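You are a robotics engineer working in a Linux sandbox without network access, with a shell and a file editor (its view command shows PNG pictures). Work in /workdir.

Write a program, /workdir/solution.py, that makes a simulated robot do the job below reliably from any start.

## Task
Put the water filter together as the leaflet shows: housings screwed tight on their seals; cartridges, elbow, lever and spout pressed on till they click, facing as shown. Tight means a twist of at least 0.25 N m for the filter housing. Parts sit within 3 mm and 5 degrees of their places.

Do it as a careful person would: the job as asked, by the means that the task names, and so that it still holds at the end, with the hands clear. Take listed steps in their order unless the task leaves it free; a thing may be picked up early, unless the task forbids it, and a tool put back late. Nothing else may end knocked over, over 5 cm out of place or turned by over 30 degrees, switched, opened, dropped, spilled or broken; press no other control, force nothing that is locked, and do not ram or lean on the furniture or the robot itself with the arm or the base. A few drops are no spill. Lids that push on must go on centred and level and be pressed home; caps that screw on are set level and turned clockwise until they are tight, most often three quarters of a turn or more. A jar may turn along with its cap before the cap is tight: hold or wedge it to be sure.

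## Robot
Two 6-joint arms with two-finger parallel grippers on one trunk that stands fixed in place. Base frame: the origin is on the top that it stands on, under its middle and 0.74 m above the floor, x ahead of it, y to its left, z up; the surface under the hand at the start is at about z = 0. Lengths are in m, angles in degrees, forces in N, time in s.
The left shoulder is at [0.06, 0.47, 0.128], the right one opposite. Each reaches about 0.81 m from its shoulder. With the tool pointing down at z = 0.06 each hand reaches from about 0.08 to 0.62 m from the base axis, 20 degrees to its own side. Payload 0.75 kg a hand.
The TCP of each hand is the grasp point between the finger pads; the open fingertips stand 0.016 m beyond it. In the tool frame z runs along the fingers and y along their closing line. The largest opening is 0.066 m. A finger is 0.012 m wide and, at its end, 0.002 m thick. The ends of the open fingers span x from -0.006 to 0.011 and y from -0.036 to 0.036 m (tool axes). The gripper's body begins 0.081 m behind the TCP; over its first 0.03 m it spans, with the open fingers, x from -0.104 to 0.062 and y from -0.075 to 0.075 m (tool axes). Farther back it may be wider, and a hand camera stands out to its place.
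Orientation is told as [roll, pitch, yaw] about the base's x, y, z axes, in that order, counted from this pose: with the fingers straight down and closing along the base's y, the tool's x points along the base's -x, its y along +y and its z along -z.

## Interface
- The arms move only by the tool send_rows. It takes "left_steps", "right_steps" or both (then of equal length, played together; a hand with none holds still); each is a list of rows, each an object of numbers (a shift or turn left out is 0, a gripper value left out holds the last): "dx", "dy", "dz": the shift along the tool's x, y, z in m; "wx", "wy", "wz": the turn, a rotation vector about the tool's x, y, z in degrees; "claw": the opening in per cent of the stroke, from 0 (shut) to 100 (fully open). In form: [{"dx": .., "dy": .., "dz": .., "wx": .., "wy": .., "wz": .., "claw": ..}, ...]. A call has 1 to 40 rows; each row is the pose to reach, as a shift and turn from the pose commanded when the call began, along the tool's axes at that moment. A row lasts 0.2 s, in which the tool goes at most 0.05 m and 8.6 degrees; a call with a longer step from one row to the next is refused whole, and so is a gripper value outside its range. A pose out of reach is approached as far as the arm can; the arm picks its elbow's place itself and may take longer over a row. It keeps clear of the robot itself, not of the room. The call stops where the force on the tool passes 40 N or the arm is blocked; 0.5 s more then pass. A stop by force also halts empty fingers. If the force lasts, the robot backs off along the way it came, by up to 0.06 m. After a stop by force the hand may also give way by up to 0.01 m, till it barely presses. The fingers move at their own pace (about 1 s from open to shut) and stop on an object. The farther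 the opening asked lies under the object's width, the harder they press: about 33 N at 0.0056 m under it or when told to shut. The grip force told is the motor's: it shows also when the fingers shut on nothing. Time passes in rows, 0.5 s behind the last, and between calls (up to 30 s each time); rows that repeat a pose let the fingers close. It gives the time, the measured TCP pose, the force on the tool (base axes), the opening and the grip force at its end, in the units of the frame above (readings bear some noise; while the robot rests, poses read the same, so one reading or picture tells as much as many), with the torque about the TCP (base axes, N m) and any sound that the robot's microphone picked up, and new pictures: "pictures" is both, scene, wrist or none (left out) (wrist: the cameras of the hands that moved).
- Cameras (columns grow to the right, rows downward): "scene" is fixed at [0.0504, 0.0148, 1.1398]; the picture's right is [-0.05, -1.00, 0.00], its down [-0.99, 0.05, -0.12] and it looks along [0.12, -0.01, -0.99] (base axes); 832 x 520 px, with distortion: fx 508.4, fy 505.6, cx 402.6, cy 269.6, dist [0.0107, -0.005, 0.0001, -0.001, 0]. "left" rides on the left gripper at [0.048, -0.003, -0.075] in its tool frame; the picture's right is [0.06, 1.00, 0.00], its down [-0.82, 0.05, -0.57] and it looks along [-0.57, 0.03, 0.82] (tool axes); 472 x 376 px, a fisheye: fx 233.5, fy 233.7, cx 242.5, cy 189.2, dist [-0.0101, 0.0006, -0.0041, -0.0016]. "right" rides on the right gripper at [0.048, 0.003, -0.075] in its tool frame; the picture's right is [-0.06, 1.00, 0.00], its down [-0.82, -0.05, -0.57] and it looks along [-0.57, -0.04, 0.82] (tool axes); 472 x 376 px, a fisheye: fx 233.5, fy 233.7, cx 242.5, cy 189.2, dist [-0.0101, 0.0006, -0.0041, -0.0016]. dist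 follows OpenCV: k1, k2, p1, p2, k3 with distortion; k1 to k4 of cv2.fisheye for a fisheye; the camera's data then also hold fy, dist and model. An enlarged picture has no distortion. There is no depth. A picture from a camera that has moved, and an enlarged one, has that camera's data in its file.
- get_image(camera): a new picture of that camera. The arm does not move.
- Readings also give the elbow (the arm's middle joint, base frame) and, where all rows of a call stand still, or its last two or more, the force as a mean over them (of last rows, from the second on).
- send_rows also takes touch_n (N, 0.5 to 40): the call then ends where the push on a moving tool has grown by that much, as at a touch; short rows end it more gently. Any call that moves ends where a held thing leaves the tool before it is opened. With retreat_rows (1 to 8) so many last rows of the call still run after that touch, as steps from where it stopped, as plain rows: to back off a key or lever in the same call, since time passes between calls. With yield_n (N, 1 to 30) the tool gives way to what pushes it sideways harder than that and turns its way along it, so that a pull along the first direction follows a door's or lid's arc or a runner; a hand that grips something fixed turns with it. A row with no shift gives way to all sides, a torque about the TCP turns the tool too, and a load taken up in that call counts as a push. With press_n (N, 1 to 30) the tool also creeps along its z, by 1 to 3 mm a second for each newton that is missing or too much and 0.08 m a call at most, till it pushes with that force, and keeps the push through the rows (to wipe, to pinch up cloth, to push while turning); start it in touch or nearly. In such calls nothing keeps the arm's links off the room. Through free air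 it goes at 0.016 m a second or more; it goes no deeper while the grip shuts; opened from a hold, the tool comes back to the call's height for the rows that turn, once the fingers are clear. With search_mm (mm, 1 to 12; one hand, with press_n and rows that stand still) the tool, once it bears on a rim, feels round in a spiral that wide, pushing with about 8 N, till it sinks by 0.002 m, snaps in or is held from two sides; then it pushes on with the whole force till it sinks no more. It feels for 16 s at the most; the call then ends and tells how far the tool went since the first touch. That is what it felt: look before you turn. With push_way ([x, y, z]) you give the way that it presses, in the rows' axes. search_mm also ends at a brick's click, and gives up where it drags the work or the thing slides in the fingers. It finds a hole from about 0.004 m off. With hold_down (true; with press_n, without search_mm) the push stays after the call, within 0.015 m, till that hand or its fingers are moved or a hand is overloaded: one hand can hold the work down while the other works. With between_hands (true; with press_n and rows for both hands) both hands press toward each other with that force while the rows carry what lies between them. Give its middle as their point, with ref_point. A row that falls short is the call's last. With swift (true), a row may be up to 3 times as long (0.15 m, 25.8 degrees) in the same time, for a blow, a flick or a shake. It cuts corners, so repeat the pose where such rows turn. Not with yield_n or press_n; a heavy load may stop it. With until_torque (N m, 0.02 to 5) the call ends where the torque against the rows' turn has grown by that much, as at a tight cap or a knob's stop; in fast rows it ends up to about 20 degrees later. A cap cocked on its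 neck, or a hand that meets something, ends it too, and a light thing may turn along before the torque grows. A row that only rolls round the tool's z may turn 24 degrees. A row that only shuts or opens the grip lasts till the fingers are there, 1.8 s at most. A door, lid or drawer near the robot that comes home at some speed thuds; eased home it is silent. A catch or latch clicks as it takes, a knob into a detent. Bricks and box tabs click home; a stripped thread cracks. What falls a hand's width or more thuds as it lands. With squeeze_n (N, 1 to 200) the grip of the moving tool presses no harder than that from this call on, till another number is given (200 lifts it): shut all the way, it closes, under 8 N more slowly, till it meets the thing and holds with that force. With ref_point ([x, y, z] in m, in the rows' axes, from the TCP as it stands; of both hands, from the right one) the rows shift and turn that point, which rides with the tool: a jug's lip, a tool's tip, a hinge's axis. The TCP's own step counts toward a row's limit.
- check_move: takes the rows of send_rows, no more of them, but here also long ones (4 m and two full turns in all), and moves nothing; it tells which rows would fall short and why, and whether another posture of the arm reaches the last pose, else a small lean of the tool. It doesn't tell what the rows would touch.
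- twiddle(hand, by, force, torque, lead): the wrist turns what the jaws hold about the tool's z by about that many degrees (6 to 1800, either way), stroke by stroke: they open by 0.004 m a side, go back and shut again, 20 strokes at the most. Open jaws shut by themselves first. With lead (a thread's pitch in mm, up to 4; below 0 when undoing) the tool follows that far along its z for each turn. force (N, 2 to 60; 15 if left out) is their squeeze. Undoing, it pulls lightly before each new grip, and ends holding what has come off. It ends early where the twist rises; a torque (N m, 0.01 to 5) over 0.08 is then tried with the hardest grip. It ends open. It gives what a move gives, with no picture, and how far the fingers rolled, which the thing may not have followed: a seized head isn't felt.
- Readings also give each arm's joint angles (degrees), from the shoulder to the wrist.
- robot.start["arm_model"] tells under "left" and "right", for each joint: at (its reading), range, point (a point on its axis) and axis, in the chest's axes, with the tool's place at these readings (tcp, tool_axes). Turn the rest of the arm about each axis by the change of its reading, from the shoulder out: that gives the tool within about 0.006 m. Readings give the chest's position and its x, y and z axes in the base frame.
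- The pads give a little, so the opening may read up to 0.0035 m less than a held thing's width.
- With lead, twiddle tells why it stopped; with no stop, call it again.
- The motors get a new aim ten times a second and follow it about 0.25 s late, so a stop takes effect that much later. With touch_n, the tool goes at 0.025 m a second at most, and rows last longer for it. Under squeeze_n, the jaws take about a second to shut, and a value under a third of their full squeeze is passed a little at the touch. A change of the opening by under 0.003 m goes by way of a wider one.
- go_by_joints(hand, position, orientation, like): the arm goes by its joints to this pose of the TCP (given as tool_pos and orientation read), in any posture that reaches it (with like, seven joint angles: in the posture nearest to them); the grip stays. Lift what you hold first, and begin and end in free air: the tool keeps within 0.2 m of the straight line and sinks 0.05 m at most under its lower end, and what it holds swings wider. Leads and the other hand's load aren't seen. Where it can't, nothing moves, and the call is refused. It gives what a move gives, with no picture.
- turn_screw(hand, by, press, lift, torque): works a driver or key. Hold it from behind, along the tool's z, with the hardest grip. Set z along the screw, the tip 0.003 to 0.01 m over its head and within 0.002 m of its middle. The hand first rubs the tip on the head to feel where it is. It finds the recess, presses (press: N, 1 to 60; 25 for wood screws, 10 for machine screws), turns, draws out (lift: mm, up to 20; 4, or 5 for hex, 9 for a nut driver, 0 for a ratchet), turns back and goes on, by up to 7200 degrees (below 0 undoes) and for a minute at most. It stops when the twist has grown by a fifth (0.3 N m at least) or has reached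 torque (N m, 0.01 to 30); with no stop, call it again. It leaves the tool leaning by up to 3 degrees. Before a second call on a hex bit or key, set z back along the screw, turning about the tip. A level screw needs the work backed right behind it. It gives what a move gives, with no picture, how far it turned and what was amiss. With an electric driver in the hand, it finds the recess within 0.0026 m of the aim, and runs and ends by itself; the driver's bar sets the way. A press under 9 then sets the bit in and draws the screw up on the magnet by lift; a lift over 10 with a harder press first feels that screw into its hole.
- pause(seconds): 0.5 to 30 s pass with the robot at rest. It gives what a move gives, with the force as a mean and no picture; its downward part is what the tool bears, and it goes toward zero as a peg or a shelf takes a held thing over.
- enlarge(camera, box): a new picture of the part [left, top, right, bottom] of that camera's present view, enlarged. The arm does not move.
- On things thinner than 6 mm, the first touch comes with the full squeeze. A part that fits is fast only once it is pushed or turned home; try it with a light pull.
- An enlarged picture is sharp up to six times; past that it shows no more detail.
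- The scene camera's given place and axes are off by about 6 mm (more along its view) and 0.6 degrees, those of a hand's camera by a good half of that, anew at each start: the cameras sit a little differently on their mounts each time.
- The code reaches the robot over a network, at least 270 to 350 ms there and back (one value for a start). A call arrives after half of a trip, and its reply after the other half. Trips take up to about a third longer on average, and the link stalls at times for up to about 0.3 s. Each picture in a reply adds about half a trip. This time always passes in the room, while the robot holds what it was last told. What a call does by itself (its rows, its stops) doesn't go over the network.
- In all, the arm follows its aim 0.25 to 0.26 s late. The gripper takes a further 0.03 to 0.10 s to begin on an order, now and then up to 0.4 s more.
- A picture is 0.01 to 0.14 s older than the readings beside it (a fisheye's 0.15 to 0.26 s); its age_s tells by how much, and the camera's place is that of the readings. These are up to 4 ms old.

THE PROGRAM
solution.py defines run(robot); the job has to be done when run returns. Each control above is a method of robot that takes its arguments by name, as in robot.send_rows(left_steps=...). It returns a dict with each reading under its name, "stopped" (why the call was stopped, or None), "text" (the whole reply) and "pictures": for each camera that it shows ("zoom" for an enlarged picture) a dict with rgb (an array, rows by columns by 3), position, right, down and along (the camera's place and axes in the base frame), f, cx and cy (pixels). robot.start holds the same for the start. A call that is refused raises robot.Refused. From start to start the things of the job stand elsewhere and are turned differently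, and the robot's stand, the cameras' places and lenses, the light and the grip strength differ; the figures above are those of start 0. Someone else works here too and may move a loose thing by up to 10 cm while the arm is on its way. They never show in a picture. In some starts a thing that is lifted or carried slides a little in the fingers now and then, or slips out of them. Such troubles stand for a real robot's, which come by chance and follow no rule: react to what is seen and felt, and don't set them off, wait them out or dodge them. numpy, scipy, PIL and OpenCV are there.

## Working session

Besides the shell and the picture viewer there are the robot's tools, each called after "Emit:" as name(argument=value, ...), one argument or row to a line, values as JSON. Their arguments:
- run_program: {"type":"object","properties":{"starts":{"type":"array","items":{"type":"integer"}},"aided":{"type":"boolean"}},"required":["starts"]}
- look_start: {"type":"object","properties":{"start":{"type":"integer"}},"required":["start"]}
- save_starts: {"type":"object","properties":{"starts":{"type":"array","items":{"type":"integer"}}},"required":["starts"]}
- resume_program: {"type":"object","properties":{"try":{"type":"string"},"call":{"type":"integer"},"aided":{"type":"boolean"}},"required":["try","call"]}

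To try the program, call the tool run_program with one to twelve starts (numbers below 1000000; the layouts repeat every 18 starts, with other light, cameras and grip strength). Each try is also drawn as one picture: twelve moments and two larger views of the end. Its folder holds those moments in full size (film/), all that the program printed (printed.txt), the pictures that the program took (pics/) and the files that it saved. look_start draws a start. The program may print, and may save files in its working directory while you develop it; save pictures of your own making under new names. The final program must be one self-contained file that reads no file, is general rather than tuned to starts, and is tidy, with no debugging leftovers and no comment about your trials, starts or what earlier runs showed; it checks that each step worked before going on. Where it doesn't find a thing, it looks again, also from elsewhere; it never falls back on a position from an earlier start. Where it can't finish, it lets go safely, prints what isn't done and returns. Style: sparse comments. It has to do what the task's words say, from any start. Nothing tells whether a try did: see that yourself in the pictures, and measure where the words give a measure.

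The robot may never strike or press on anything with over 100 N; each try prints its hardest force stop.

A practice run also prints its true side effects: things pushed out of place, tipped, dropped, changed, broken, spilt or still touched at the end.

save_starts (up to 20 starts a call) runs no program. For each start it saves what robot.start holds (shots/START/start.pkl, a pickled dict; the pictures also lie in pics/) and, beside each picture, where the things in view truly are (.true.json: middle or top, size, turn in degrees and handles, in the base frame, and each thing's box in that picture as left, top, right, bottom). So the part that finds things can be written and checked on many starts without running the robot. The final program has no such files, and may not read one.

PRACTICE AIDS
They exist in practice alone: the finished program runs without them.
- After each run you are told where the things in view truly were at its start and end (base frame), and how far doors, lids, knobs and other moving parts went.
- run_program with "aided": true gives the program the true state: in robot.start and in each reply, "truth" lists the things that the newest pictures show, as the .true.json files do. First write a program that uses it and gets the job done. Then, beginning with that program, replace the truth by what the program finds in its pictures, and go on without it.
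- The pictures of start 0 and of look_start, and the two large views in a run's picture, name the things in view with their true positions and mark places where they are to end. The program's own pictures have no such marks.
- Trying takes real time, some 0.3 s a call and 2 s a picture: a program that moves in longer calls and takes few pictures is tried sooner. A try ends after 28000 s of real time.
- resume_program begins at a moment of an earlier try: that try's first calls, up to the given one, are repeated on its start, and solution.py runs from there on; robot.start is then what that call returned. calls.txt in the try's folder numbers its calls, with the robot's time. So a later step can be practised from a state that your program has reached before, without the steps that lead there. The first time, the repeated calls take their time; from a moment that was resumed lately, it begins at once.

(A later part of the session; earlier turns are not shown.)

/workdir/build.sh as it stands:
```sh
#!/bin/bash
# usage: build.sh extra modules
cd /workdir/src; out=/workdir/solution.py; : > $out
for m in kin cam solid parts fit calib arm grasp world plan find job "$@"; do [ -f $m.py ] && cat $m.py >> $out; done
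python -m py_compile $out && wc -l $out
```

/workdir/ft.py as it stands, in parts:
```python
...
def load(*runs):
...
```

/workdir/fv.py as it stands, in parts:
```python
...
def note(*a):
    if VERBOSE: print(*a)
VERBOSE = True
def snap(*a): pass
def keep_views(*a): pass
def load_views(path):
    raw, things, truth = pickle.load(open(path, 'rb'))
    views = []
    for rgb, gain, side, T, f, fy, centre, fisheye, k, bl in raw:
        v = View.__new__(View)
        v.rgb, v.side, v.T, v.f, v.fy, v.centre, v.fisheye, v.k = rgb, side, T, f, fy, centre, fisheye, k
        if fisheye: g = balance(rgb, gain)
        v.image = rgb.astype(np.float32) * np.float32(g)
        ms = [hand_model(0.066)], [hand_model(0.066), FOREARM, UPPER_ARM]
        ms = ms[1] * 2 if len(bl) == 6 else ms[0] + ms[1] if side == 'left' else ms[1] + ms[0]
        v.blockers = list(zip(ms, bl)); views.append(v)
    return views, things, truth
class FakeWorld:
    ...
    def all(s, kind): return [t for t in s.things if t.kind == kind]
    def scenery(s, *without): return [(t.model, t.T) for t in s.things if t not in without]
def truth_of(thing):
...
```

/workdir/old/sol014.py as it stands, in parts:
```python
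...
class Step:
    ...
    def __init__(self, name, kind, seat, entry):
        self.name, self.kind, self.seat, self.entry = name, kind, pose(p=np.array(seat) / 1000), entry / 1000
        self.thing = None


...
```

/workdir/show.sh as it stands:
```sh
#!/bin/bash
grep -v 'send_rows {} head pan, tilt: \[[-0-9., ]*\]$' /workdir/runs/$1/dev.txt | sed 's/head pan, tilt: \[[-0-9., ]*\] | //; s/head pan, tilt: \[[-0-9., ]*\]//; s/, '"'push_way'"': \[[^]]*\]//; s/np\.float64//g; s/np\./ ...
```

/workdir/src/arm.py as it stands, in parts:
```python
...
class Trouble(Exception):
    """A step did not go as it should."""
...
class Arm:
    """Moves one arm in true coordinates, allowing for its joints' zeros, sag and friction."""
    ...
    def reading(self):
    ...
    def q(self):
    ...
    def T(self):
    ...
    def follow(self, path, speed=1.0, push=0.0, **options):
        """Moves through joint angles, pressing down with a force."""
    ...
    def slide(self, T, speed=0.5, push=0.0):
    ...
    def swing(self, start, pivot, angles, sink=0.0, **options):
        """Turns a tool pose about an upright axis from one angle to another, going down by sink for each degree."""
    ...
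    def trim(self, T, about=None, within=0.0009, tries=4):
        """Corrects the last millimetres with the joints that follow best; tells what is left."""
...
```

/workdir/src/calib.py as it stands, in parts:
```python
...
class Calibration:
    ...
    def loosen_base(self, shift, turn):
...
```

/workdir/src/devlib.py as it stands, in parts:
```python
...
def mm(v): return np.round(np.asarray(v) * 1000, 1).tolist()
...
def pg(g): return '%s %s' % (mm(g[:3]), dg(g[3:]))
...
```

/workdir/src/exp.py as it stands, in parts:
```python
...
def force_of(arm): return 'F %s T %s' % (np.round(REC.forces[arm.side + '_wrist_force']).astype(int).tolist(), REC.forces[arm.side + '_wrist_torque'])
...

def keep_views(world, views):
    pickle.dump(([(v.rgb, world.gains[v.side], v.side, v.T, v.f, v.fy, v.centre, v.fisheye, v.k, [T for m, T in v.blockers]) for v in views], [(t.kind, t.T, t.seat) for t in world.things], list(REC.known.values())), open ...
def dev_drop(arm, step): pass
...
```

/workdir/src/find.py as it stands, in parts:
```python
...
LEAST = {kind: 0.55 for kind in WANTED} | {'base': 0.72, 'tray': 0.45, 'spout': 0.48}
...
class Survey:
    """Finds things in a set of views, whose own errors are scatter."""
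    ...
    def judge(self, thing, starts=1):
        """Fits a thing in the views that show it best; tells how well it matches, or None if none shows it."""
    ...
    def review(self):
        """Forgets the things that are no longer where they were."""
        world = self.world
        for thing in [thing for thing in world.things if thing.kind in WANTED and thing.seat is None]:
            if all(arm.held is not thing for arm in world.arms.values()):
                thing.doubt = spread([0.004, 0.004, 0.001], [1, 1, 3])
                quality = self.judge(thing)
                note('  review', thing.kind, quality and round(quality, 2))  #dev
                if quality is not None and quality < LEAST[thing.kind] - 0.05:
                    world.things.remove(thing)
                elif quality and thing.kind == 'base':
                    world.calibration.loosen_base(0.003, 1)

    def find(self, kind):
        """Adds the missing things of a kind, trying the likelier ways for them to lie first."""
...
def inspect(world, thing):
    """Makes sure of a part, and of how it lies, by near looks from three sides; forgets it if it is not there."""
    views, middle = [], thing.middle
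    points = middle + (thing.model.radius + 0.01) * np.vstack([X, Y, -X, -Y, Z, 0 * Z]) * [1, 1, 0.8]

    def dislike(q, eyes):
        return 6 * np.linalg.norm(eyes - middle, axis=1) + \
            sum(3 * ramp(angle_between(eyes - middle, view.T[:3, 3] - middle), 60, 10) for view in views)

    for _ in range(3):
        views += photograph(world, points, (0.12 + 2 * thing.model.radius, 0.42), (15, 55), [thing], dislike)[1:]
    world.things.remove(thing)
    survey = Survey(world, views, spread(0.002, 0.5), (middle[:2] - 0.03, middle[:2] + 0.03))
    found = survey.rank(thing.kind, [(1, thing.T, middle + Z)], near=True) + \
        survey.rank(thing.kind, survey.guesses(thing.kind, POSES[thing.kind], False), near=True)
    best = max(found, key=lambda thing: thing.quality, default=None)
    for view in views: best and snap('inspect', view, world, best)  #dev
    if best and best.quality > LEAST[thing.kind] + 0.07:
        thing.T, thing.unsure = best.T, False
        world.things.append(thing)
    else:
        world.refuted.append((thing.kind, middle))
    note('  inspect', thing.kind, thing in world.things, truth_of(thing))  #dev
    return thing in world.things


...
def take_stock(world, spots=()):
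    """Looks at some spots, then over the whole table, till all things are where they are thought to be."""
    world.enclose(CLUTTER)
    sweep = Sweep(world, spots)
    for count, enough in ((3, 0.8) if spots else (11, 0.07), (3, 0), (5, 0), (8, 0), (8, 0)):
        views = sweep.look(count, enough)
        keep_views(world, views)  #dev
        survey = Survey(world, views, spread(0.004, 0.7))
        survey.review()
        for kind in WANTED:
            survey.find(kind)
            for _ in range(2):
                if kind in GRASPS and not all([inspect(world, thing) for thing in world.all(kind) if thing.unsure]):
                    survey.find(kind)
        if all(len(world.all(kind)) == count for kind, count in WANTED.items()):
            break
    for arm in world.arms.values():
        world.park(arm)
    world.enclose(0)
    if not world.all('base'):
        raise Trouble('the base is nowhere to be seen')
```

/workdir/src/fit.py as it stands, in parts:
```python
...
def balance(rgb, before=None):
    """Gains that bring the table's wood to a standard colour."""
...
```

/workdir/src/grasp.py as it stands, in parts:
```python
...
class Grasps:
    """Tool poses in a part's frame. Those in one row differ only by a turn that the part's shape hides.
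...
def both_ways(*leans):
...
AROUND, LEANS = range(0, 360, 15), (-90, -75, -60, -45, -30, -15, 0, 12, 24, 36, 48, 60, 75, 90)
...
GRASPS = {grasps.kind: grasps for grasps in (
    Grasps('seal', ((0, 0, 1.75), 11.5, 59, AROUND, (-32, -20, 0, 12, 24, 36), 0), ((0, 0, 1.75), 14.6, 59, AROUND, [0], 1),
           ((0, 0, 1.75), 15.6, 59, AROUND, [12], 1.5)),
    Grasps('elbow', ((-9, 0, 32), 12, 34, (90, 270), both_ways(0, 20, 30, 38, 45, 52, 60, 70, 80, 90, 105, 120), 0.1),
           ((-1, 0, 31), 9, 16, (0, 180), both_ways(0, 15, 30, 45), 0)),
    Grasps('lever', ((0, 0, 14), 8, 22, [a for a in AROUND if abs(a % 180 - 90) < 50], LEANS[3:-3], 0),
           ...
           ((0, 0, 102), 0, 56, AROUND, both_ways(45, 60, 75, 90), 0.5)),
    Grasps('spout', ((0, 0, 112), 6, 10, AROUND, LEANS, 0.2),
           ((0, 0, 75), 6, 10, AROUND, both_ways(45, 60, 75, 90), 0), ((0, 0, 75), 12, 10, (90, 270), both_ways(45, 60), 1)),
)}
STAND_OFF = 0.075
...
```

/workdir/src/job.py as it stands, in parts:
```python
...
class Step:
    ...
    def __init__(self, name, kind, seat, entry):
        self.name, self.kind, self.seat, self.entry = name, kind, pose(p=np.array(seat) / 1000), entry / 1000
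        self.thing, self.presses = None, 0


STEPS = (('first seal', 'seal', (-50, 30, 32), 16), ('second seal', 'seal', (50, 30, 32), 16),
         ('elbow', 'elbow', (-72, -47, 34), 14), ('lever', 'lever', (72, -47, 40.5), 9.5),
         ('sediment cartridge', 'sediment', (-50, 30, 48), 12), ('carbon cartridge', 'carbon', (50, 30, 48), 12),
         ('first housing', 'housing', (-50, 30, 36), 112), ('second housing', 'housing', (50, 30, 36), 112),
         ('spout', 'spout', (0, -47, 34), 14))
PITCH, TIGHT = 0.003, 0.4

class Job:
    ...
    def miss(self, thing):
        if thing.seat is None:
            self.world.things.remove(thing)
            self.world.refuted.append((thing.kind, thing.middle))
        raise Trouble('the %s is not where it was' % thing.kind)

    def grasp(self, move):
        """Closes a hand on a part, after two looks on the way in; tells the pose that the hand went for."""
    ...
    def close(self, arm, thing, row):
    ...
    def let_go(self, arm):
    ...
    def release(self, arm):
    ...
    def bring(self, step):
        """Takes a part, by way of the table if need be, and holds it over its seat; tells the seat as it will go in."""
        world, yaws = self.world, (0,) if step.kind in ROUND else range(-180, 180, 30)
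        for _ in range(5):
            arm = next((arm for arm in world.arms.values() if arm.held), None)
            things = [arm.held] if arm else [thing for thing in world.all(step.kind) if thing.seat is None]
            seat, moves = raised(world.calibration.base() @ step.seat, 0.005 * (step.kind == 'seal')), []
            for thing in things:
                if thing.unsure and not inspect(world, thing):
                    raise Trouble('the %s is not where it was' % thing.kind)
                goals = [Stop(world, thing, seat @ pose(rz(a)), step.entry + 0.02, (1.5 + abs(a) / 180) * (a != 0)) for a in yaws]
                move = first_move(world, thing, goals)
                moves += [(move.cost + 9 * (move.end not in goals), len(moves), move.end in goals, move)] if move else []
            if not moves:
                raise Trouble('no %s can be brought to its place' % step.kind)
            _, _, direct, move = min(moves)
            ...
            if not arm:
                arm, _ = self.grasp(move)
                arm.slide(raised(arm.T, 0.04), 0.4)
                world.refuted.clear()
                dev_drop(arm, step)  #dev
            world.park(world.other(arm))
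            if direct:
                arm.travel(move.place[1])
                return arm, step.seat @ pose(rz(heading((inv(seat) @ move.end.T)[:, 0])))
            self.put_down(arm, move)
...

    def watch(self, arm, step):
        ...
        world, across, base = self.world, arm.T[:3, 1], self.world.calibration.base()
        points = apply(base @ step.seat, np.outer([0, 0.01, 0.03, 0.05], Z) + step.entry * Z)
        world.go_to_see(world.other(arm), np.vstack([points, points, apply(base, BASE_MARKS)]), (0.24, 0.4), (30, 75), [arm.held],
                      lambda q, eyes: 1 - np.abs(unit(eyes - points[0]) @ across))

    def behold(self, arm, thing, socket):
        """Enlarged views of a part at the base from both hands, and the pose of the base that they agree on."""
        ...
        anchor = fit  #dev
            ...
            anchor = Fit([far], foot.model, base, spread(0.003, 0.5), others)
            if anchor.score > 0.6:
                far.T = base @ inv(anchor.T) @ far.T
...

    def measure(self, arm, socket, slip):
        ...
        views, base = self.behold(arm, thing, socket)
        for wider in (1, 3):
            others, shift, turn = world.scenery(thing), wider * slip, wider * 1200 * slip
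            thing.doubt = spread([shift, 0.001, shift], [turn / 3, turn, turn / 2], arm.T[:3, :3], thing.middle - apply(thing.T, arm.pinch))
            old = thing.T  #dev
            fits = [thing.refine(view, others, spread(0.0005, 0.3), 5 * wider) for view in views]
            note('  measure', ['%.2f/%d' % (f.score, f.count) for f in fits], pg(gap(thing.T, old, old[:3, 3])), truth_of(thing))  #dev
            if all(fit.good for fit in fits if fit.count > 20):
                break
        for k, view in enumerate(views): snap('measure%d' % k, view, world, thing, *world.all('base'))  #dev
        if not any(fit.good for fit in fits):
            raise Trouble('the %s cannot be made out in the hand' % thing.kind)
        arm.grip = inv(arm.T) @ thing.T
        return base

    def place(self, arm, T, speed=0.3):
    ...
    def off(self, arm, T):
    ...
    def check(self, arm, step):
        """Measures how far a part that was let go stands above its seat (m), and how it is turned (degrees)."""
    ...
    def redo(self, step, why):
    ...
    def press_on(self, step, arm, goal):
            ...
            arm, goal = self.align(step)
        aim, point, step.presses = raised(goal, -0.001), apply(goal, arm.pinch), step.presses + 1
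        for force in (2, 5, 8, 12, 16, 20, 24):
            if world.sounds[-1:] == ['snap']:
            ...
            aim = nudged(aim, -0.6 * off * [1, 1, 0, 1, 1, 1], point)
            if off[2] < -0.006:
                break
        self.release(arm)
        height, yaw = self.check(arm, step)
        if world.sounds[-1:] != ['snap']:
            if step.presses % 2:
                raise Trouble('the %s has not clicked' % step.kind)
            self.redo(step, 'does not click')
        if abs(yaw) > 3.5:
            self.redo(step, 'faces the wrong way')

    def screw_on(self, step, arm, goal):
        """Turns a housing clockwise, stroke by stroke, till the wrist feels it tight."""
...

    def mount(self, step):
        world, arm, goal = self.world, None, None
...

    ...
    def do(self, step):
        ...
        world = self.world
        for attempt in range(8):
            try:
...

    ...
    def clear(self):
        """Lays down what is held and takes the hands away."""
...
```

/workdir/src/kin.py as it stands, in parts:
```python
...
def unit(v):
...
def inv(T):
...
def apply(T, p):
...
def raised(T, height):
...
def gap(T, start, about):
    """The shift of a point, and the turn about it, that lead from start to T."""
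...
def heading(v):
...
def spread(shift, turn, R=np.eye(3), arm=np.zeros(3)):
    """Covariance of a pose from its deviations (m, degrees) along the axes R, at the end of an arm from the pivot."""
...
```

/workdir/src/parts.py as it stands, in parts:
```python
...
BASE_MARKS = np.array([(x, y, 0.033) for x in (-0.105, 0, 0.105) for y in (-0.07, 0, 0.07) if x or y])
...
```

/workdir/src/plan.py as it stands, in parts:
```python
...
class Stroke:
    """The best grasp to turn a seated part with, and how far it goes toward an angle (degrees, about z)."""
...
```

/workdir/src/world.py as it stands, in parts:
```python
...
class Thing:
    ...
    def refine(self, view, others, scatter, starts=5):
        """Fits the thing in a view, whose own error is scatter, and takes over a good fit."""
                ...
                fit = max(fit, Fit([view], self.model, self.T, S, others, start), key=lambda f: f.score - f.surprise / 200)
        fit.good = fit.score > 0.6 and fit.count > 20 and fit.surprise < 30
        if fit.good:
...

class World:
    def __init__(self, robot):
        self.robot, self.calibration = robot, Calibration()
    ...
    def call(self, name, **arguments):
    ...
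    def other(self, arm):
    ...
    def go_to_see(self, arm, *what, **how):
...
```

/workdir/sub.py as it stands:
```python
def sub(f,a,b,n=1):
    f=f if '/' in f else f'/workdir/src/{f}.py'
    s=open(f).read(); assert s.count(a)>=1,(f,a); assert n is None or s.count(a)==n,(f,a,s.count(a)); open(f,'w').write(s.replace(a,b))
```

```bash
cd /workdir && ./show.sh 019_start3 | grep -E 'turn |stop ' | cut -c1-120 | tail -24 | awk '{print $1,$3,$4,$5,$(NF-1)}' | tr '\n' ';'; python - <<'E'
from sub import sub
sub('world', "fit.good = fit.score > 0.6 and fit.count > 20 and fit.surprise < 30", "fit.good = fit.score > 0.45 and fit.count > 20 and fit.surprise < 30")
sub('grasp', """    Grasps('spout', ((0, 0, 112), 6, 10, AROUND, LEANS, 0.2),
           ((0, 0, 75), 6, 10, AROUND, both_ways(45, 60, 75, 90), 0), ((0, 0, 75), 12, 10, (90, 270), both_ways(45, 60), 1)),
""", """    Grasps('spout', ((0, 0, 112), 6, 10, AROUND, (0, 12, 24, 36), 0), ((0, 0, 112), 6, 10, AROUND, (-30, -15), 2),
           ((0, 0, 75), 6, 10, AROUND, (45, 60, 75, 90), 0.5), ((0, 0, 75), 6, 10, AROUND, (-45, -60, -75, -90), 1.5),
           ((0, 0, 75), 12, 10, (90, 270), both_ways(45, 60), 2)),
""")
sub('job', "('lever', 'lever', (72, -47, 40.5), 9.5)", "('lever', 'lever', (72, -47, 39), 11)")
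sub('job', "('spout', 'spout', (0, -47, 34), 14)", "('spout', 'spout', (0, -47, 32.5), 15.5)")
sub('job', """        for wider in (1, 3):
            others, shift, turn = world.scenery(thing), wider * slip, wider * 1200 * slip
            thing.doubt = spread([shift, 0.001, shift], [turn / 3, turn, turn / 2], arm.T[:3, :3], thing.middle - apply(thing.T, arm.pinch))
            old = thing.T  #dev
            fits = [thing.refine(view, others, spread(0.0005, 0.3), 5 * wider) for view in views]
            note('  measure', ['%.2f/%d' % (f.score, f.count) for f in fits], pg(gap(thing.T, old, old[:3, 3])), truth_of(thing))  #dev
            if all(fit.good for fit in fits if fit.count > 20):
                break
        for k, view in enumerate(views): snap('measure%d' % k, view, world, thing, *world.all('base'))  #dev
        if not any(fit.good for fit in fits):
            raise Trouble('the %s cannot be made out in the hand' % thing.kind)
        arm.grip = inv(arm.T) @ thing.T
        return base
""", """        others, expected, best, found = world.scenery(thing), thing.T, 0, None
        keep_views(world, views, 'hand', arm)  #dev
        for order, wider, sunk in ((1, 1, 0), (-1, 1, 0), (1, 2, 0.008), (-1, 2, 0.008), (1, 3, 0.018), (-1, 3, 0.018)):
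            thing.T, shift, turn = raised(expected, -sunk), wider * slip, wider * 1200 * slip
            thing.doubt = spread([shift, 0.001, shift], [turn / 3, turn, turn / 2], arm.T[:3, :3],
                                 thing.middle - apply(thing.T, arm.pinch))
            fits = [thing.refine(view, others, spread(0.0005, 0.3), 3 + 2 * wider) for view in views[::order]]
            quality = agreement(fits) - 0.02 * (wider - 1)
            if quality > best:
                best, found = quality, thing.T
                said = '  measure', order, wider, ['%.2f/%d' % (f.score, f.count) for f in fits], pg(gap(thing.T, expected, expected[:3, 3])), truth_of(thing)  #dev
            if best > LEAST[thing.kind] + 0.2:
                break
        if best < LEAST[thing.kind]:
            raise Trouble('the %s cannot be made out in the hand' % thing.kind)
        thing.T, arm.grip = found, inv(arm.T) @ found
        note(*said)  #dev
        for k, view in enumerate(views): snap('measure%d' % k, view, world, thing, *world.all('base'))  #dev
        return base
""")
sub('world', """class World:
""", """def agreement(fits):
    \"\"\"How well a thing matches in several views; nothing if they show too little of it.\"\"\"
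    weights = [min(fit.count, 150) * (fit.count > 20) for fit in fits]
    return np.average([fit.score * (fit.surprise < 30) for fit in fits], weights=weights) if any(weights) else 0


class World:
""")
sub('job', "if anchor.score > 0.6:", "if anchor.score > 0.5:")
sub('job', """        points = apply(base @ step.seat, np.outer([0, 0.01, 0.03, 0.05], Z) + step.entry * Z)
        world.go_to_see(world.other(arm), np.vstack([points, points, apply(base, BASE_MARKS)]), (0.24, 0.4), (30, 75), [arm.held],
                      lambda q, eyes: 1 - np.abs(unit(eyes - points[0]) @ across))
""", """        points = apply(base @ step.seat, np.outer([0, 0.01, 0.03, 0.05], Z) + step.entry * Z)
        world.go_to_see(world.other(arm), np.vstack([points, points, apply(base, BASE_MARKS)]), (0.24, 0.4),
                        (30, 58 if step.kind == 'spout' else 75), [arm.held],
                        lambda q, eyes: 1 - np.abs(unit(eyes - points[0]) @ across))
""")
sub('job', """        aim, point, step.presses = raised(goal, -0.001), apply(goal, arm.pinch), step.presses + 1
""", """        aim, point = raised(goal, -0.001), apply(goal, arm.pinch)
""")
sub('job', "self.thing, self.presses = None, 0", "self.thing = None")
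sub('job', """            if off[2] < -0.006:
                break
        self.release(arm)
        height, yaw = self.check(arm, step)
        if world.sounds[-1:] != ['snap']:
            if step.presses % 2:
                raise Trouble('the %s has not clicked' % step.kind)
            self.redo(step, 'does not click')
        if abs(yaw) > 3.5:
""", """            if off[2] < -0.006:
                break
        if world.sounds[-1:] != ['snap']:
            self.redo(step, 'does not click')
        self.release(arm)
        _, yaw = self.check(arm, step)
        if world.sounds[-1:] != ['snap']:
            raise Trouble('the %s has come loose again' % step.kind)
        if abs(yaw) > 3.5:
""")
s = open('src/job.py').read()
a, b = s.index("    def screw_on(self"), s.index("    def mount(self")
s = s[:a] + '''    def twist(self, arm, start, pivot, angle, limit):
        """Turns a housing by up to an angle, or till the twist stays over limit; tells the angle and the last twist."""
        done, firm, stopped = 0, 0, False
        while done > angle and firm < 2 or stopped:
            end, options = (done - 8, {}) if firm or stopped else (angle, {'until_torque': 0.35})
            reply = arm.swing(start, pivot, (done, end), PITCH / 360, speed=0.8, push=3, **options)
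            stopped, torque = reply['stopped'], reply[arm.side + '_wrist_torque'][2]
            done = (heading((arm.T @ inv(start))[:, 0]) - 20) % 360 - 340 if stopped else end
            firm = firm + 1 if torque > limit and not stopped else 0
            note('  turn', round(done), bool(stopped), force_of(arm), self.world.sounds)  #dev
        return done, torque

    def screw_on(self, step, arm, goal):
        """Turns a housing clockwise, stroke by stroke, till the wrist feels it tight."""
        world, thing, turned, sunk, running = self.world, step.thing, 0, 0, []
        if arm:
            arm.slide(raised(goal, 0.006) @ inv(arm.grip), 0.12, 2)
            note('  down', pg(self.off(arm, goal)), force_of(arm), world.sounds)  #dev
            self.release(arm)
            self.check(arm, step)
        world.scenery()
        stroke = Stroke(world, thing, -300)
        note('STROKE', stroke.side, stroke.row, round(stroke.angle), round(stroke.cost, 1))  #dev
        arm, start = self.grasp(stroke)
        upright, pivot = thing.T, apply(thing.T, arm.pinch)
        while True:
            limit, before = TIGHT + np.clip(np.median(running or 0.2), 0.1, 0.3), arm.T[2, 3]
            angle, torque = self.twist(arm, raised(start, -sunk), pivot, stroke.angle, limit)
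            turned, sunk, running = turned - angle, sunk + before - arm.T[2, 3], running + [torque]
            note('  turned', round(turned), mm(sunk), round(limit, 2))  #dev
            if torque > limit or turned > 1600 or turned > 450 and sunk < 0.0015:
                break
            self.let_go(arm)
            arm.swing(raised(start, -sunk), pivot, (angle, 0))
            arm.trim(raised(start, -sunk), within=0.0012)
            thing.T = raised(upright, -sunk)
            self.close(arm, thing, stroke.row)
        arm.follow(arm.q[None], 0.5)
        self.release(arm)
        height, _ = self.check(arm, step)
        if height > 0.0075:
            self.redo(step, 'has not caught the thread')
        if height > 0.002 or torque < limit:
            raise Trouble('the housing is not tight on its seal')

''' + s[b:]
s = s.replace("PITCH, TIGHT = 0.003, 0.4", "PITCH, TIGHT = 0.003, 0.32")
open('src/job.py', 'w').write(s)
sub('find', """                thing.doubt = spread([0.004, 0.004, 0.001], [1, 1, 3])
                quality = self.judge(thing)
                note('  review', thing.kind, quality and round(quality, 2))  #dev
                if quality is not None and quality < LEAST[thing.kind] - 0.05:
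                    world.things.remove(thing)
                elif quality and thing.kind == 'base':
                    world.calibration.loosen_base(0.003, 1)
""", """                before, thing.doubt = thing.T, spread([0.004, 0.004, 0.0002], [0.05, 0.05, 3])
                quality = self.judge(thing)
                note('  review', thing.kind, quality and round(quality, 2))  #dev
                if quality is not None and quality < LEAST[thing.kind] - 0.05:
                    thing.T, thing.unsure = before, True
                    if thing.kind not in GRASPS:
                        world.things.remove(thing)
                elif quality and thing.kind == 'base':
                    world.calibration.loosen_base(0.003, 1)
""")
sub('find', '''"""Forgets the things that are no longer where they were."""''', '''"""Doubts or forgets the things that do not show where they were."""''')
sub('find', """    world.things.remove(thing)
    survey = Survey(""", """    keep_views(world, views, 'near', thing)  #dev
    world.things.remove(thing)
    survey = Survey(""")
sub('job', "                dev_drop(arm, step)  #dev\n", "")
sub('job', """            if direct:
                arm.travel""", """            dev_drop(arm, step)  #dev
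            if direct:
                arm.travel""")
sub('devlib', """def keep_views(world, views):
""", """def keep_views(world, views, tag='views', what=None):
    extra = dict(walls=world.walls, spot=world.spot, index=world.things.index(getattr(what, 'held', what)) if what else None, grip=getattr(what, 'grip', None), row=getattr(what, 'row', None), tool=getattr(what, 'T', None), seen=REC.seen)
""")
sub('devlib', "list(REC.known.values())), open('views%04d.pkl' % REC.n, 'wb'))", "list(REC.known.values()), extra), open('%s%04d.pkl' % (tag, REC.n), 'wb'))")
sub('/workdir/fv.py', "raw, things, truth = pickle.load(open(path, 'rb'))", "raw, things, truth, *more = pickle.load(open(path, 'rb')); EXTRA.clear(); EXTRA.update(*more)")
sub('/workdir/fv.py', "VERBOSE = True", "VERBOSE = True; EXTRA = {}")
sub('/workdir/fv.py', "        if fisheye: g = balance(rgb, gain)\n", "        g = gain if len(bl) == 6 and not any(r[7] for r in raw) else balance(rgb, gain) if fisheye else g\n")
E
cat > src/exp3.py <<'E'
DROP = {'pending': False, 'done': set(), 'rng': None}
def dev_drop(arm, step):
    if DROP['rng'] is None: DROP['rng'] = np.random.default_rng(int(abs(REC.start['left_tool_pos'][0]) * 1e4))
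    if step.name not in DROP['done']:
        DROP['done'].add(step.name); DROP['pending'] = step.name not in ('second seal', 'second housing')
_send = Arm.send
def _s(self, rows, **options):
    if DROP['pending'] and self.held and len(rows) > 3:
        DROP['pending'] = False; k = int(DROP['rng'].uniform(0.15, 0.9) * len(rows))
        rows = [dict(r, claw=100.0) if i >= k else r for i, r in enumerate(rows[:k + 5])]
        note('DEVDROP', self.held.kind, k)
        self.world.call('send_rows', **{self.side + '_steps': rows}); self.aim = self.reading.q
        return _send(self, [{'claw': 0.0}])
    return _send(self, rows, **options)
Arm.send = _s
_do = Job.do
def _d(self, step):
    try: _do(self, step)
    except Trouble as t: note('FAILED', step.name); self.clear()
Job.do = _d
Job.screw_on = lambda self, step, arm, goal: arm and (arm.slide(raised(goal, 0.006) @ inv(arm.grip), 0.12, 2), self.release(arm), self.check(arm, step))
E
sed -i 's/for attempt in range(8):/for attempt in range(ATTEMPTS):/; s/^PITCH, TIGHT = 0.003, 0.32/PITCH, TIGHT, ATTEMPTS = 0.003, 0.32, 8/' src/job.py; echo "ATTEMPTS = 4" >> src/exp3.py; df -h /workdir | tail -1; du -sh runs; ./build.sh devlib exp
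```

```text
[437 turn 135 1.0 [-0.25,-0.49,0.29];[441 turn 270 2.2 [-0.13,-0.48,0.28];[446 turn 405 3.5 [-0.49,-0.22,0.26];[451 turn 540 4.8 [-0.11,-0.41,0.29];[456 turn 675 6.2 [-0.4,-0.32,0.29];[460 turn 810 7.4 [-0.2,-0.46,0.25];[465 turn 945 8.7 [-0.27,-0.35,0.27];[470 turn 1080 9.8 [-0.26,-0.3,0.27];[475 stop stopped in the;[476 turn 1103 9.7 [0.06,0.07,0.46];[477 turn 1113 9.6 [0.55,0.02,0.65];[546 turn 165 1.6 [0.12,0.03,0.2];[550 turn 330 3.5 [0.59,-0.23,0.18];[554 turn 495 5.0 [0.22,-0.2,0.15];[560 turn 660 6.6 [0.57,-0.45,0.1];[564 turn 825 8.2 [0.12,-0.21,0.19];[568 turn 990 9.8 [0.22,-0.24,0.16];[572 stop stopped in the;[573 turn 1101 10.4 [0.36,-0.11,0.88];[574 turn 1111 10.1 [0.36,-0.04,0.67];/dev/vda        252G  4.3G   77G   6% /
2.5G	runs
1970 /workdir/solution.pyTraceback (most recent call last):
  File "<stdin>", line 162, in <module>
  File "/workdir/sub.py", line 3, in sub
    s=open(f).read(); assert s.count(a)>=1,(f,a); assert n is None or s.count(a)==n,(f,a,s.count(a)); open(f,'w').write(s.replace(a,b))
                             ^^^^^^^^^^^^^
AssertionError: ('/workdir/src/devlib.py', 'def keep_views(world, views):\n')
```

```bash
cd /workdir && python - <<'E'
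from sub import sub
sub('exp', """def keep_views(world, views):
""", """def keep_views(world, views, tag='views', what=None):
    extra = dict(walls=world.walls, spot=world.spot, index=world.things.index(getattr(what, 'held', what)) if what else None, grip=getattr(what, 'grip', None), row=getattr(what, 'row', None), tool=getattr(what, 'T', None), seen=REC.seen)
""")
sub('exp', "list(REC.known.values())), open('views%04d.pkl' % REC.n, 'wb'))", "list(REC.known.values()), extra), open('%s%04d.pkl' % (tag, REC.n), 'wb'))")
sub('/workdir/fv.py', "raw, things, truth = pickle.load(open(path, 'rb'))", "raw, things, truth, *more = pickle.load(open(path, 'rb')); EXTRA.clear(); EXTRA.update(*more)")
sub('/workdir/fv.py', "VERBOSE = True", "VERBOSE = True; EXTRA = {}")
sub('/workdir/fv.py', "        if fisheye: g = balance(rgb, gain)\n", "        g = gain if len(bl) == 6 and not any(r[7] for r in raw) else balance(rgb, gain) if fisheye else g\n")
sub('job', "0.003, 0.32, 8", "0.003, 0.27, 8")
sub('find', """            survey.find(kind)
            for _ in range(2):
                if kind in GRASPS and not all([inspect(world, thing) for thing in world.all(kind) if thing.unsure]):
                    survey.find(kind)
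""", """            for _ in range(3):
                survey.find(kind)
                if kind not in GRASPS or all([inspect(world, thing) for thing in world.all(kind) if thing.unsure]):
                    break
""")
E
./build.sh devlib exp exp3
```

```text
1993 /workdir/solution.py
```

Emit:
run_program(
  starts=[1,2,4,6,7,8,9,10],
  aided=true,
)

```text
start 1: the program ran to its end; ended at 1486 s after 742 calls; force stops 0; side effects: filter spout was dropped, not set down; filter housing2 was dropped, not set down; filter carbon was dropped, not set down; picture: runs/020_start1/film.png
truly, at the start (base frame, m): water filter foot middle [0.358, 0.08, 0.03], turned -48.0 degrees; filter seal middle [0.27, 0.48, 0.015], turned 90.0 degrees; filter seal middle [0.27, 0.37, 0.015], turned 90.0 degrees; inlet elbow middle [0.485, 0.381, 0.011], turned 57.0 degrees; flow lever middle [0.155, 0.003, 0.012], turned 38.0 degrees; sediment cartridge middle [0.447, 0.507, 0.054], turned 125.0 degrees; carbon cartridge middle [0.593, 0.416, 0.05], turned -178.0 degrees; filter housing middle [0.226, -0.28, 0.076], turned 136.0 degrees; filter housing middle [0.259, -0.185, 0.076], turned -86.0 degrees; filter spout middle [0.378, -0.217, 0.088], turned -94.0 degrees; grey housing tray middle [0.313, -0.213, 0.01], turned -94.0 degrees; filter leaflet middle [0.618, 0.064, 0.133], turned -91.0 degrees; grey cartridge tray middle [0.345, 0.425, 0.01], turned -90.0 degrees
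truly, at the end (base frame, m): water filter foot middle [0.358, 0.08, 0.03], turned -48.0 degrees; filter seal middle [0.414, 0.064, 0.034], turned 111.0 degrees; filter seal middle [0.347, 0.137, 0.034], turned 85.0 degrees; inlet elbow middle [0.485, 0.381, 0.011], turned 57.0 degrees; flow lever middle [0.36, -0.015, 0.052], turned -48.0 degrees; sediment cartridge middle [0.346, 0.137, 0.098], turned 63.0 degrees; carbon cartridge middle [0.415, 0.064, 0.099], turned 125.0 degrees; filter housing middle [0.346, 0.137, 0.117], turned -170.0 degrees; filter housing middle [0.413, 0.063, 0.117], turned -42.0 degrees; filter spout middle [0.277, -0.067, 0.016], turned 90.0 degrees; grey cartridge tray middle [0.345, 0.425, 0.01], turned -90.0 degrees
first seal: the seal slipped out of the fingers
elbow: no elbow can be brought to its place
elbow: no elbow can be brought to its place
elbow: no elbow can be brought to its place
elbow: no elbow can be brought to its place
lever: the lever slipped out of the fingers
sediment cartridge: the sediment slipped out of the fingers
carbon cartridge: the carbon slipped out of the fingers
first housing: the housing slipped out of the fingers
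spout: the spout slipped out of the fingers
spout: no spout can be brought to its place
spout: no spout can be brought to its place
spout: no spout can be brought to its place

start 2: the program ran to its end; ended at 1451 s after 663 calls; force stops 0; side effects: none; picture: runs/020_start2/film.png
truly, at the start (base frame, m): water filter foot middle [0.272, 0.096, 0.03], turned 2.0 degrees; filter seal middle [0.278, 0.456, 0.015], turned 86.0 degrees; filter seal middle [0.27, 0.346, 0.015], turned 86.0 degrees; inlet elbow middle [0.493, 0.431, 0.013], turned 21.0 degrees; flow lever middle [0.336, -0.04, 0.012], turned 84.0 degrees; sediment cartridge middle [0.418, 0.41, 0.054], turned 18.0 degrees; carbon cartridge middle [0.188, 0.349, 0.05], turned -102.0 degrees; filter housing middle [0.349, -0.156, 0.076], turned 121.0 degrees; filter housing middle [0.259, -0.304, 0.076], turned -152.0 degrees; filter spout middle [0.409, -0.23, 0.088], turned -93.0 degrees; grey housing tray middle [0.345, -0.228, 0.01], turned -93.0 degrees; grey cartridge tray middle [0.349, 0.396, 0.01], turned -94.0 degrees; filter leaflet middle [0.606, 0.141, 0.133], turned -90.0 degrees
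truly, at the end (base frame, m): water filter foot middle [0.272, 0.096, 0.03], turned 2.0 degrees; filter seal middle [0.222, 0.125, 0.034], turned 70.0 degrees; filter seal middle [0.321, 0.128, 0.034], turned 59.0 degrees; inlet elbow middle [0.493, 0.431, 0.013], turned 21.0 degrees; flow lever middle [0.346, 0.037, 0.052], turned 2.0 degrees; sediment cartridge middle [0.222, 0.125, 0.098], turned -42.0 degrees; carbon cartridge middle [0.318, 0.231, 0.019], turned -113.0 degrees; filter housing middle [0.322, 0.128, 0.117], turned -119.0 degrees; filter housing middle [0.258, -0.304, 0.076], turned -152.0 degrees; filter spout middle [0.239, -0.067, 0.016], turned 159.0 degrees; grey cartridge tray middle [0.349, 0.396, 0.01], turned -94.0 degrees
first seal: the seal slipped out of the fingers
elbow: no elbow can be brought to its place
elbow: no elbow can be brought to its place
elbow: no elbow can be brought to its place
elbow: no elbow can be brought to its place
lever: the lever slipped out of the fingers
sediment cartridge: the sediment slipped out of the fingers
carbon cartridge: the carbon slipped out of the fingers
carbon cartridge: no carbon can be brought to its place
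carbon cartridge: no carbon can be brought to its place
carbon cartridge: no carbon can be brought to its place
first housing: the housing slipped out of the fingers
first housing: the right arm has no free way
first housing: the right arm has no free way
first housing: the right arm has no free way
The right hand is not clear: the right arm has no free way
spout: the spout slipped out of the fingers
spout: no spout can be brought to its place
spout: no spout can be brought to its place
spout: no spout can be brought to its place

start 4: the program ran to its end; ended at 2042 s after 937 calls; force stops 1, the hardest at 42 N; side effects: filter carbon was dropped, not set down; filter housing1 was dropped, not set down; filter spout was dropped, not set down; picture: runs/020_start4/film.png
truly, at the start (base frame, m): water filter foot middle [0.315, -0.034, 0.03], turned -92.0 degrees; filter seal middle [0.202, 0.372, 0.015], turned 88.0 degrees; filter seal middle [0.198, 0.262, 0.015], turned 88.0 degrees; inlet elbow middle [0.302, 0.192, 0.013], turned -176.0 degrees; flow lever middle [0.19, -0.354, 0.016], turned 163.0 degrees; sediment cartridge middle [0.461, 0.338, 0.05], turned 107.0 degrees; carbon cartridge middle [0.179, 0.051, 0.05], turned 107.0 degrees; filter housing middle [0.489, -0.298, 0.072], turned -104.0 degrees; filter housing middle [0.215, -0.22, 0.076], turned 57.0 degrees; filter spout middle [0.351, -0.314, 0.088], turned -93.0 degrees; filter leaflet middle [0.575, 0.01, 0.133], turned -90.0 degrees; grey housing tray middle [0.286, -0.31, 0.01], turned -93.0 degrees; grey cartridge tray middle [0.275, 0.314, 0.01], turned -92.0 degrees
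truly, at the end (base frame, m): water filter foot middle [0.316, -0.036, 0.03], turned -92.0 degrees; filter seal middle [0.348, 0.013, 0.034], turned 144.0 degrees; filter seal middle [0.344, -0.087, 0.034], turned -11.0 degrees; inlet elbow middle [0.275, 0.157, 0.008], turned -107.0 degrees; flow lever middle [0.168, -0.388, 0.016], turned -178.0 degrees; sediment cartridge middle [0.348, 0.013, 0.098], turned 33.0 degrees; carbon cartridge middle [0.096, -0.188, 0.019], turned -94.0 degrees; filter housing middle [0.344, -0.087, 0.117], turned 98.0 degrees; filter housing middle [0.348, 0.013, 0.117], turned 52.0 degrees; filter spout middle [0.276, -0.186, 0.018], turned -104.0 degrees; grey housing tray middle [0.286, -0.31, 0.01], turned -93.0 degrees; grey cartridge tray middle [0.271, 0.313, 0.01], turned -93.0 degrees
first seal: the seal slipped out of the fingers
second seal: the left arm was stopped in row 2 (left hand): the force on the tool passed its limit at 42 N (the readings are from after the stop); the commanded pose is now the measured one
elbow: the elbow slipped out of the fingers
elbow: no elbow can be brought to its place
elbow: no elbow can be brought to its place
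elbow: no elbow can be brought to its place
lever: the lever slipped out of the fingers
lever: no lever can be brought to its place
lever: no lever can be brought to its place
lever: no lever can be brought to its place
sediment cartridge: the sediment slipped out of the fingers
carbon cartridge: the carbon slipped out of the fingers
carbon cartridge: no carbon can be brought to its place
carbon cartridge: no carbon can be brought to its place
carbon cartridge: no carbon can be brought to its place
first housing: the housing slipped out of the fingers
second housing: the housing cannot be made out in the hand
second housing: the housing cannot be made out in the hand
second housing: the housing cannot be made out in the hand
spout: the spout slipped out of the fingers
spout: no spout can be brought to its place
spout: no spout can be brought to its place
spout: no spout can be brought to its place

start 6: the program ran to its end; ended at 4128 s after 1829 calls; force stops 0; side effects: none; picture: runs/020_start6/film.png
truly, at the start (base frame, m): water filter foot middle [0.419, -0.07, 0.03], turned -86.0 degrees; filter seal middle [0.254, 0.368, 0.015], turned 90.0 degrees; filter seal middle [0.254, 0.258, 0.015], turned 90.0 degrees; inlet elbow middle [0.381, 0.318, 0.012], turned -155.0 degrees; flow lever middle [0.521, -0.417, 0.012], turned -160.0 degrees; sediment cartridge middle [0.119, 0.112, 0.05], turned -67.0 degrees; carbon cartridge middle [0.296, -0.002, 0.05], turned 99.0 degrees; filter housing middle [0.214, -0.145, 0.072], turned -106.0 degrees; filter housing middle [0.385, -0.288, 0.076], turned -169.0 degrees; filter spout middle [0.391, -0.355, 0.088], turned -92.0 degrees; grey housing tray middle [0.326, -0.353, 0.01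], turned -92.0 degrees; filter leaflet middle [0.624, -0.061, 0.133], turned -90.0 degrees; grey cartridge tray middle [0.329, 0.312, 0.01], turned -90.0 degrees
truly, at the end (base frame, m): water filter foot middle [0.419, -0.07, 0.03], turned -86.0 degrees; filter seal middle [0.133, -0.074, 0.002], turned 42.0 degrees; filter seal middle [0.446, -0.018, 0.034], turned 141.0 degrees; inlet elbow middle [0.367, 0.008, 0.055], turned -86.0 degrees; flow lever middle [0.458, -0.208, 0.012], turned 109.0 degrees; sediment cartridge middle [0.446, -0.018, 0.098], turned -100.0 degrees; carbon cartridge middle [-0.048, 0.121, 0.019], turned -11.0 degrees; filter housing middle [0.417, 0.079, 0.047], turned -7.0 degrees; filter housing middle [0.446, -0.018, 0.117], turned -153.0 degrees; filter spout middle [0.308, -0.185, 0.016], turned 99.0 degrees; grey housing tray middle [0.326, -0.353, 0.01], turned -92.0 degrees; grey cartridge tray middle [0.321, 0.318, 0.01], turned -91.0 degrees
first seal: the seal slipped out of the fingers
second seal: no seal can be brought to its place
second seal: no seal can be brought to its place
second seal: no seal can be brought to its place
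second seal: no seal can be brought to its place
elbow: the elbow slipped out of the fingers
lever: the lever slipped out of the fingers
lever: no lever can be brought to its place
lever: no lever can be brought to its place
lever: no lever can be brought to its place
sediment cartridge: the sediment slipped out of the fingers
carbon cartridge: the carbon slipped out of the fingers
carbon cartridge: no carbon can be brought to its place
carbon cartridge: no carbon can be brought to its place
carbon cartridge: no carbon can be brought to its place
first housing: the housing slipped out of the fingers
second housing: the housing is not where it was
second housing: the housing is not where it was
second housing: the housing is not where it was
second housing: no housing can be brought to its place
spout: the spout slipped out of the fingers
spout: no spout can be brought to its place
spout: no spout can be brought to its place
spout: no spout can be brought to its place

start 7: the program ran to its end; ended at 5168 s after 2453 calls; force stops 0; side effects: none; picture: runs/020_start7/film.png
truly, at the start (base frame, m): water filter foot middle [0.225, -0.078, 0.03], turned 114.0 degrees; filter seal middle [0.229, 0.286, 0.015], turned 96.0 degrees; filter seal middle [0.241, 0.176, 0.015], turned 96.0 degrees; inlet elbow middle [0.375, 0.02, 0.008], turned -81.0 degrees; flow lever middle [0.415, -0.074, 0.012], turned 129.0 degrees; sediment cartridge middle [0.093, 0.273, 0.05], turned -16.0 degrees; carbon cartridge middle [0.378, 0.212, 0.054], turned -98.0 degrees; filter housing middle [0.304, -0.303, 0.076], turned -133.0 degrees; filter housing middle [0.405, -0.225, 0.072], turned -118.0 degrees; filter spout middle [0.36, -0.405, 0.088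], turned -90.0 degrees; grey cartridge tray middle [0.31, 0.239, 0.01], turned -84.0 degrees; filter leaflet middle [0.576, -0.1, 0.133], turned -90.0 degrees; grey housing tray middle [0.295, -0.405, 0.01], turned -90.0 degrees
truly, at the end (base frame, m): water filter foot middle [0.225, -0.078, 0.03], turned 114.0 degrees; filter seal middle [0.227, -0.066, 0.034], turned 56.0 degrees; inlet elbow middle [0.301, -0.133, 0.055], turned 114.0 degrees; flow lever middle [0.446, -0.116, 0.008], turned -157.0 degrees; sediment cartridge middle [0.391, -0.165, 0.05], turned 18.0 degrees; carbon cartridge middle [0.177, -0.045, 0.098], turned -139.0 degrees; filter housing middle [0.177, -0.045, 0.117], turned -102.0 degrees; filter housing middle [0.218, -0.136, 0.117], turned -88.0 degrees; filter spout middle [0.396, -0.111, 0.012], turned 133.0 degrees; grey housing tray middle [0.295, -0.405, 0.01], turned -90.0 degrees; grey cartridge tray middle [0.31, 0.239, 0.01], turned -84.0 degrees
first seal: the seal slipped out of the fingers
second seal: no seal can be brought to its place
second seal: no seal can be brought to its place
second seal: no seal can be brought to its place
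second seal: no seal can be brought to its place
elbow: the elbow slipped out of the fingers
lever: the lever slipped out of the fingers
lever: no lever can be brought to its place
lever: no lever can be brought to its place
lever: no lever can be brought to its place
sediment cartridge: the sediment slipped out of the fingers
sediment cartridge: the sediment does not go in
sediment cartridge: the sediment does not go in
sediment cartridge: the sediment does not go in
carbon cartridge: the carbon slipped out of the fingers
first housing: the housing slipped out of the fingers
spout: the spout slipped out of the fingers
spout: no spout can be brought to its place
spout: no spout can be brought to its place
spout: no spout can be brought to its place

start 8: the program ran to its end; ended at 3076 s after 1497 calls; force stops 1, the hardest at 43 N; side effects: none; picture: runs/020_start8/film.png
truly, at the start (base frame, m): water filter foot middle [0.304, 0.089, 0.03], turned 38.0 degrees; filter seal middle [0.271, 0.445, 0.015], turned 92.0 degrees; filter seal middle [0.274, 0.335, 0.015], turned 92.0 degrees; inlet elbow middle [0.438, 0.43, 0.012], turned 167.0 degrees; flow lever middle [0.204, -0.356, 0.016], turned -96.0 degrees; sediment cartridge middle [0.383, 0.411, 0.054], turned -119.0 degrees; carbon cartridge middle [0.359, 0.341, 0.054], turned -108.0 degrees; filter housing middle [0.419, -0.087, 0.072], turned -176.0 degrees; filter housing middle [0.314, -0.367, 0.076], turned 13.0 degrees; filter spout middle [0.384, -0.273, 0.088], turned -83.0 degrees; grey housing tray middle [0.32, -0.281, 0.01], turned -83.0 degrees; filter leaflet middle [0.61, 0.027, 0.133], turned -93.0 degrees; grey cartridge tray middle [0.347, 0.392, 0.01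], turned -88.0 degrees
truly, at the end (base frame, m): water filter foot middle [0.304, 0.089, 0.03], turned 38.0 degrees; filter seal middle [0.325, 0.144, 0.034], turned 105.0 degrees; filter seal middle [0.247, 0.082, 0.034], turned 75.0 degrees; flow lever middle [0.399, 0.086, 0.052], turned 38.0 degrees; sediment cartridge middle [0.246, 0.082, 0.099], turned -127.0 degrees; carbon cartridge middle [0.278, 0.267, 0.028], turned -151.0 degrees; filter housing middle [0.325, 0.144, 0.117], turned 94.0 degrees; filter housing middle [0.246, 0.082, 0.117], turned 71.0 degrees; filter spout middle [0.325, -0.178, 0.013], turned -58.0 degrees; grey cartridge tray middle [0.349, 0.393, 0.01], turned -89.0 degrees; grey housing tray middle [0.319, -0.282, 0.01], turned -83.0 degrees
first seal: the seal slipped out of the fingers
second seal: the left arm was stopped in row 3 (left hand): the force on the tool passed its limit at 43 N (the readings are from after the stop); the commanded pose is now the measured one
elbow: the elbow slipped out of the fingers
lever: the lever slipped out of the fingers
lever: the lever faces the wrong way
sediment cartridge: the sediment slipped out of the fingers
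carbon cartridge: the carbon slipped out of the fingers
carbon cartridge: no carbon can be brought to its place
carbon cartridge: no carbon can be brought to its place
carbon cartridge: no carbon can be brought to its place
first housing: the housing slipped out of the fingers
spout: the spout slipped out of the fingers
spout: no spout can be brought to its place
spout: no spout can be brought to its place
spout: no spout can be brought to its place

start 9: the program ran to its end; ended at 4803 s after 2084 calls; force stops 0; side effects: none; picture: runs/020_start9/film.png
truly, at the start (base frame, m): water filter foot middle [0.244, 0.02, 0.03], turned 110.0 degrees; filter seal middle [0.194, 0.366, 0.015], turned 96.0 degrees; filter seal middle [0.206, 0.257, 0.015], turned 96.0 degrees; inlet elbow middle [0.279, 0.199, 0.016], turned 60.0 degrees; flow lever middle [0.332, -0.212, 0.016], turned -25.0 degrees; sediment cartridge middle [0.37, 0.426, 0.054], turned 176.0 degrees; carbon cartridge middle [0.274, 0.378, 0.054], turned -177.0 degrees; filter housing middle [0.52, -0.268, 0.072], turned 177.0 degrees; filter housing middle [0.301, -0.406, 0.076], turned 45.0 degrees; filter spout middle [0.333, -0.309, 0.088], turned -91.0 degrees; filter leaflet middle [0.558, 0.011, 0.133], turned -94.0 degrees; grey cartridge tray middle [0.275, 0.319, 0.01], turned -84.0 degrees; grey housing tray middle [0.268, -0.308, 0.01], turned -91.0 degrees
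truly, at the end (base frame, m): water filter foot middle [0.244, 0.021, 0.03], turned 111.0 degrees; filter seal middle [0.233, -0.037, 0.034], turned 76.0 degrees; filter seal middle [0.198, 0.057, 0.034], turned 88.0 degrees; inlet elbow middle [0.279, 0.201, 0.016], turned 60.0 degrees; flow lever middle [0.266, 0.058, 0.044], turned 2.0 degrees; sediment cartridge middle [0.239, 0.047, 0.053], turned 169.0 degrees; carbon cartridge middle [0.198, 0.057, 0.098], turned 144.0 degrees; filter housing middle [0.191, 0.058, 0.12], turned 159.0 degrees; filter housing middle [0.234, -0.037, 0.117], turned 103.0 degrees; filter spout middle [0.314, 0.047, 0.117], turned 111.0 degrees; grey cartridge tray middle [0.275, 0.321, 0.01], turned -84.0 degrees; grey housing tray middle [0.268, -0.308, 0.01], turned -91.0 degrees
first seal: the seal slipped out of the fingers
elbow: no elbow can be brought to its place
elbow: no elbow can be brought to its place
elbow: no elbow can be brought to its place
elbow: no elbow can be brought to its place
lever: the lever slipped out of the fingers
lever: no lever can be brought to its place
lever: no lever can be brought to its place
lever: no lever can be brought to its place
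sediment cartridge: the sediment slipped out of the fingers
sediment cartridge: no sediment can be brought to its place
sediment cartridge: no sediment can be brought to its place
sediment cartridge: no sediment can be brought to its place
carbon cartridge: the carbon slipped out of the fingers
first housing: the housing slipped out of the fingers
first housing: the housing slipped out of the fingers
second housing: the housing slipped out of the fingers
second housing: the housing slipped out of the fingers
spout: the spout slipped out of the fingers
spout: the spout does not click

start 10: the program ran to its end; ended at 3514 s after 1662 calls; force stops 1, the hardest at 40 N; side effects: none; picture: runs/020_start10/film.png
truly, at the start (base frame, m): water filter foot middle [0.371, 0.102, 0.03], turned 7.0 degrees; filter seal middle [0.248, 0.414, 0.015], turned 94.0 degrees; filter seal middle [0.255, 0.304, 0.015], turned 94.0 degrees; inlet elbow middle [0.547, 0.362, 0.008], turned 23.0 degrees; flow lever middle [0.195, 0.162, 0.012], turned -64.0 degrees; sediment cartridge middle [0.428, 0.453, 0.054], turned -46.0 degrees; carbon cartridge middle [0.407, 0.573, 0.05], turned 97.0 degrees; filter housing middle [0.4, -0.043, 0.072], turned -117.0 degrees; filter housing middle [0.337, -0.219, 0.076], turned 173.0 degrees; filter spout middle [0.389, -0.296, 0.088], turned -85.0 degrees; grey housing tray middle [0.324, -0.302, 0.01], turned -85.0 degrees; grey cartridge tray middle [0.326, 0.364, 0.01], turned -86.0 degrees
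truly, at the end (base frame, m): water filter foot middle [0.371, 0.1, 0.03], turned 6.0 degrees; filter seal middle [0.318, 0.125, 0.034], turned 118.0 degrees; filter seal middle [0.418, 0.135, 0.034], turned 74.0 degrees; inlet elbow middle [0.287, 0.214, 0.014], turned -90.0 degrees; flow lever middle [0.431, 0.065, 0.044], turned -14.0 degrees; sediment cartridge middle [0.319, 0.124, 0.099], turned 141.0 degrees; carbon cartridge middle [0.418, 0.136, 0.098], turned 29.0 degrees; filter housing middle [0.418, 0.136, 0.117], turned 4.0 degrees; filter housing middle [0.318, 0.125, 0.117], turned -119.0 degrees; filter spout middle [0.331, -0.137, 0.011], turned -25.0 degrees; grey cartridge tray middle [0.331, 0.362, 0.01], turned -86.0 degrees; grey housing tray middle [0.323, -0.302, 0.01], turned -85.0 degrees
first seal: the seal slipped out of the fingers
elbow: the elbow slipped out of the fingers
elbow: no elbow can be brought to its place
elbow: no elbow can be brought to its place
elbow: no elbow can be brought to its place
lever: the lever slipped out of the fingers
lever: no lever can be brought to its place
lever: no lever can be brought to its place
lever: no lever can be brought to its place
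sediment cartridge: the sediment slipped out of the fingers
carbon cartridge: the carbon slipped out of the fingers
carbon cartridge: the left arm was stopped in row 6 (left hand): the force on the tool passed its limit at 40 N (the readings are from after the stop); the commanded pose is now the measured one
first housing: the housing slipped out of the fingers
spout: the spout slipped out of the fingers
spout: no spout can be brought to its place
spout: no spout can be brought to its place
spout: no spout can be brought to its place
```

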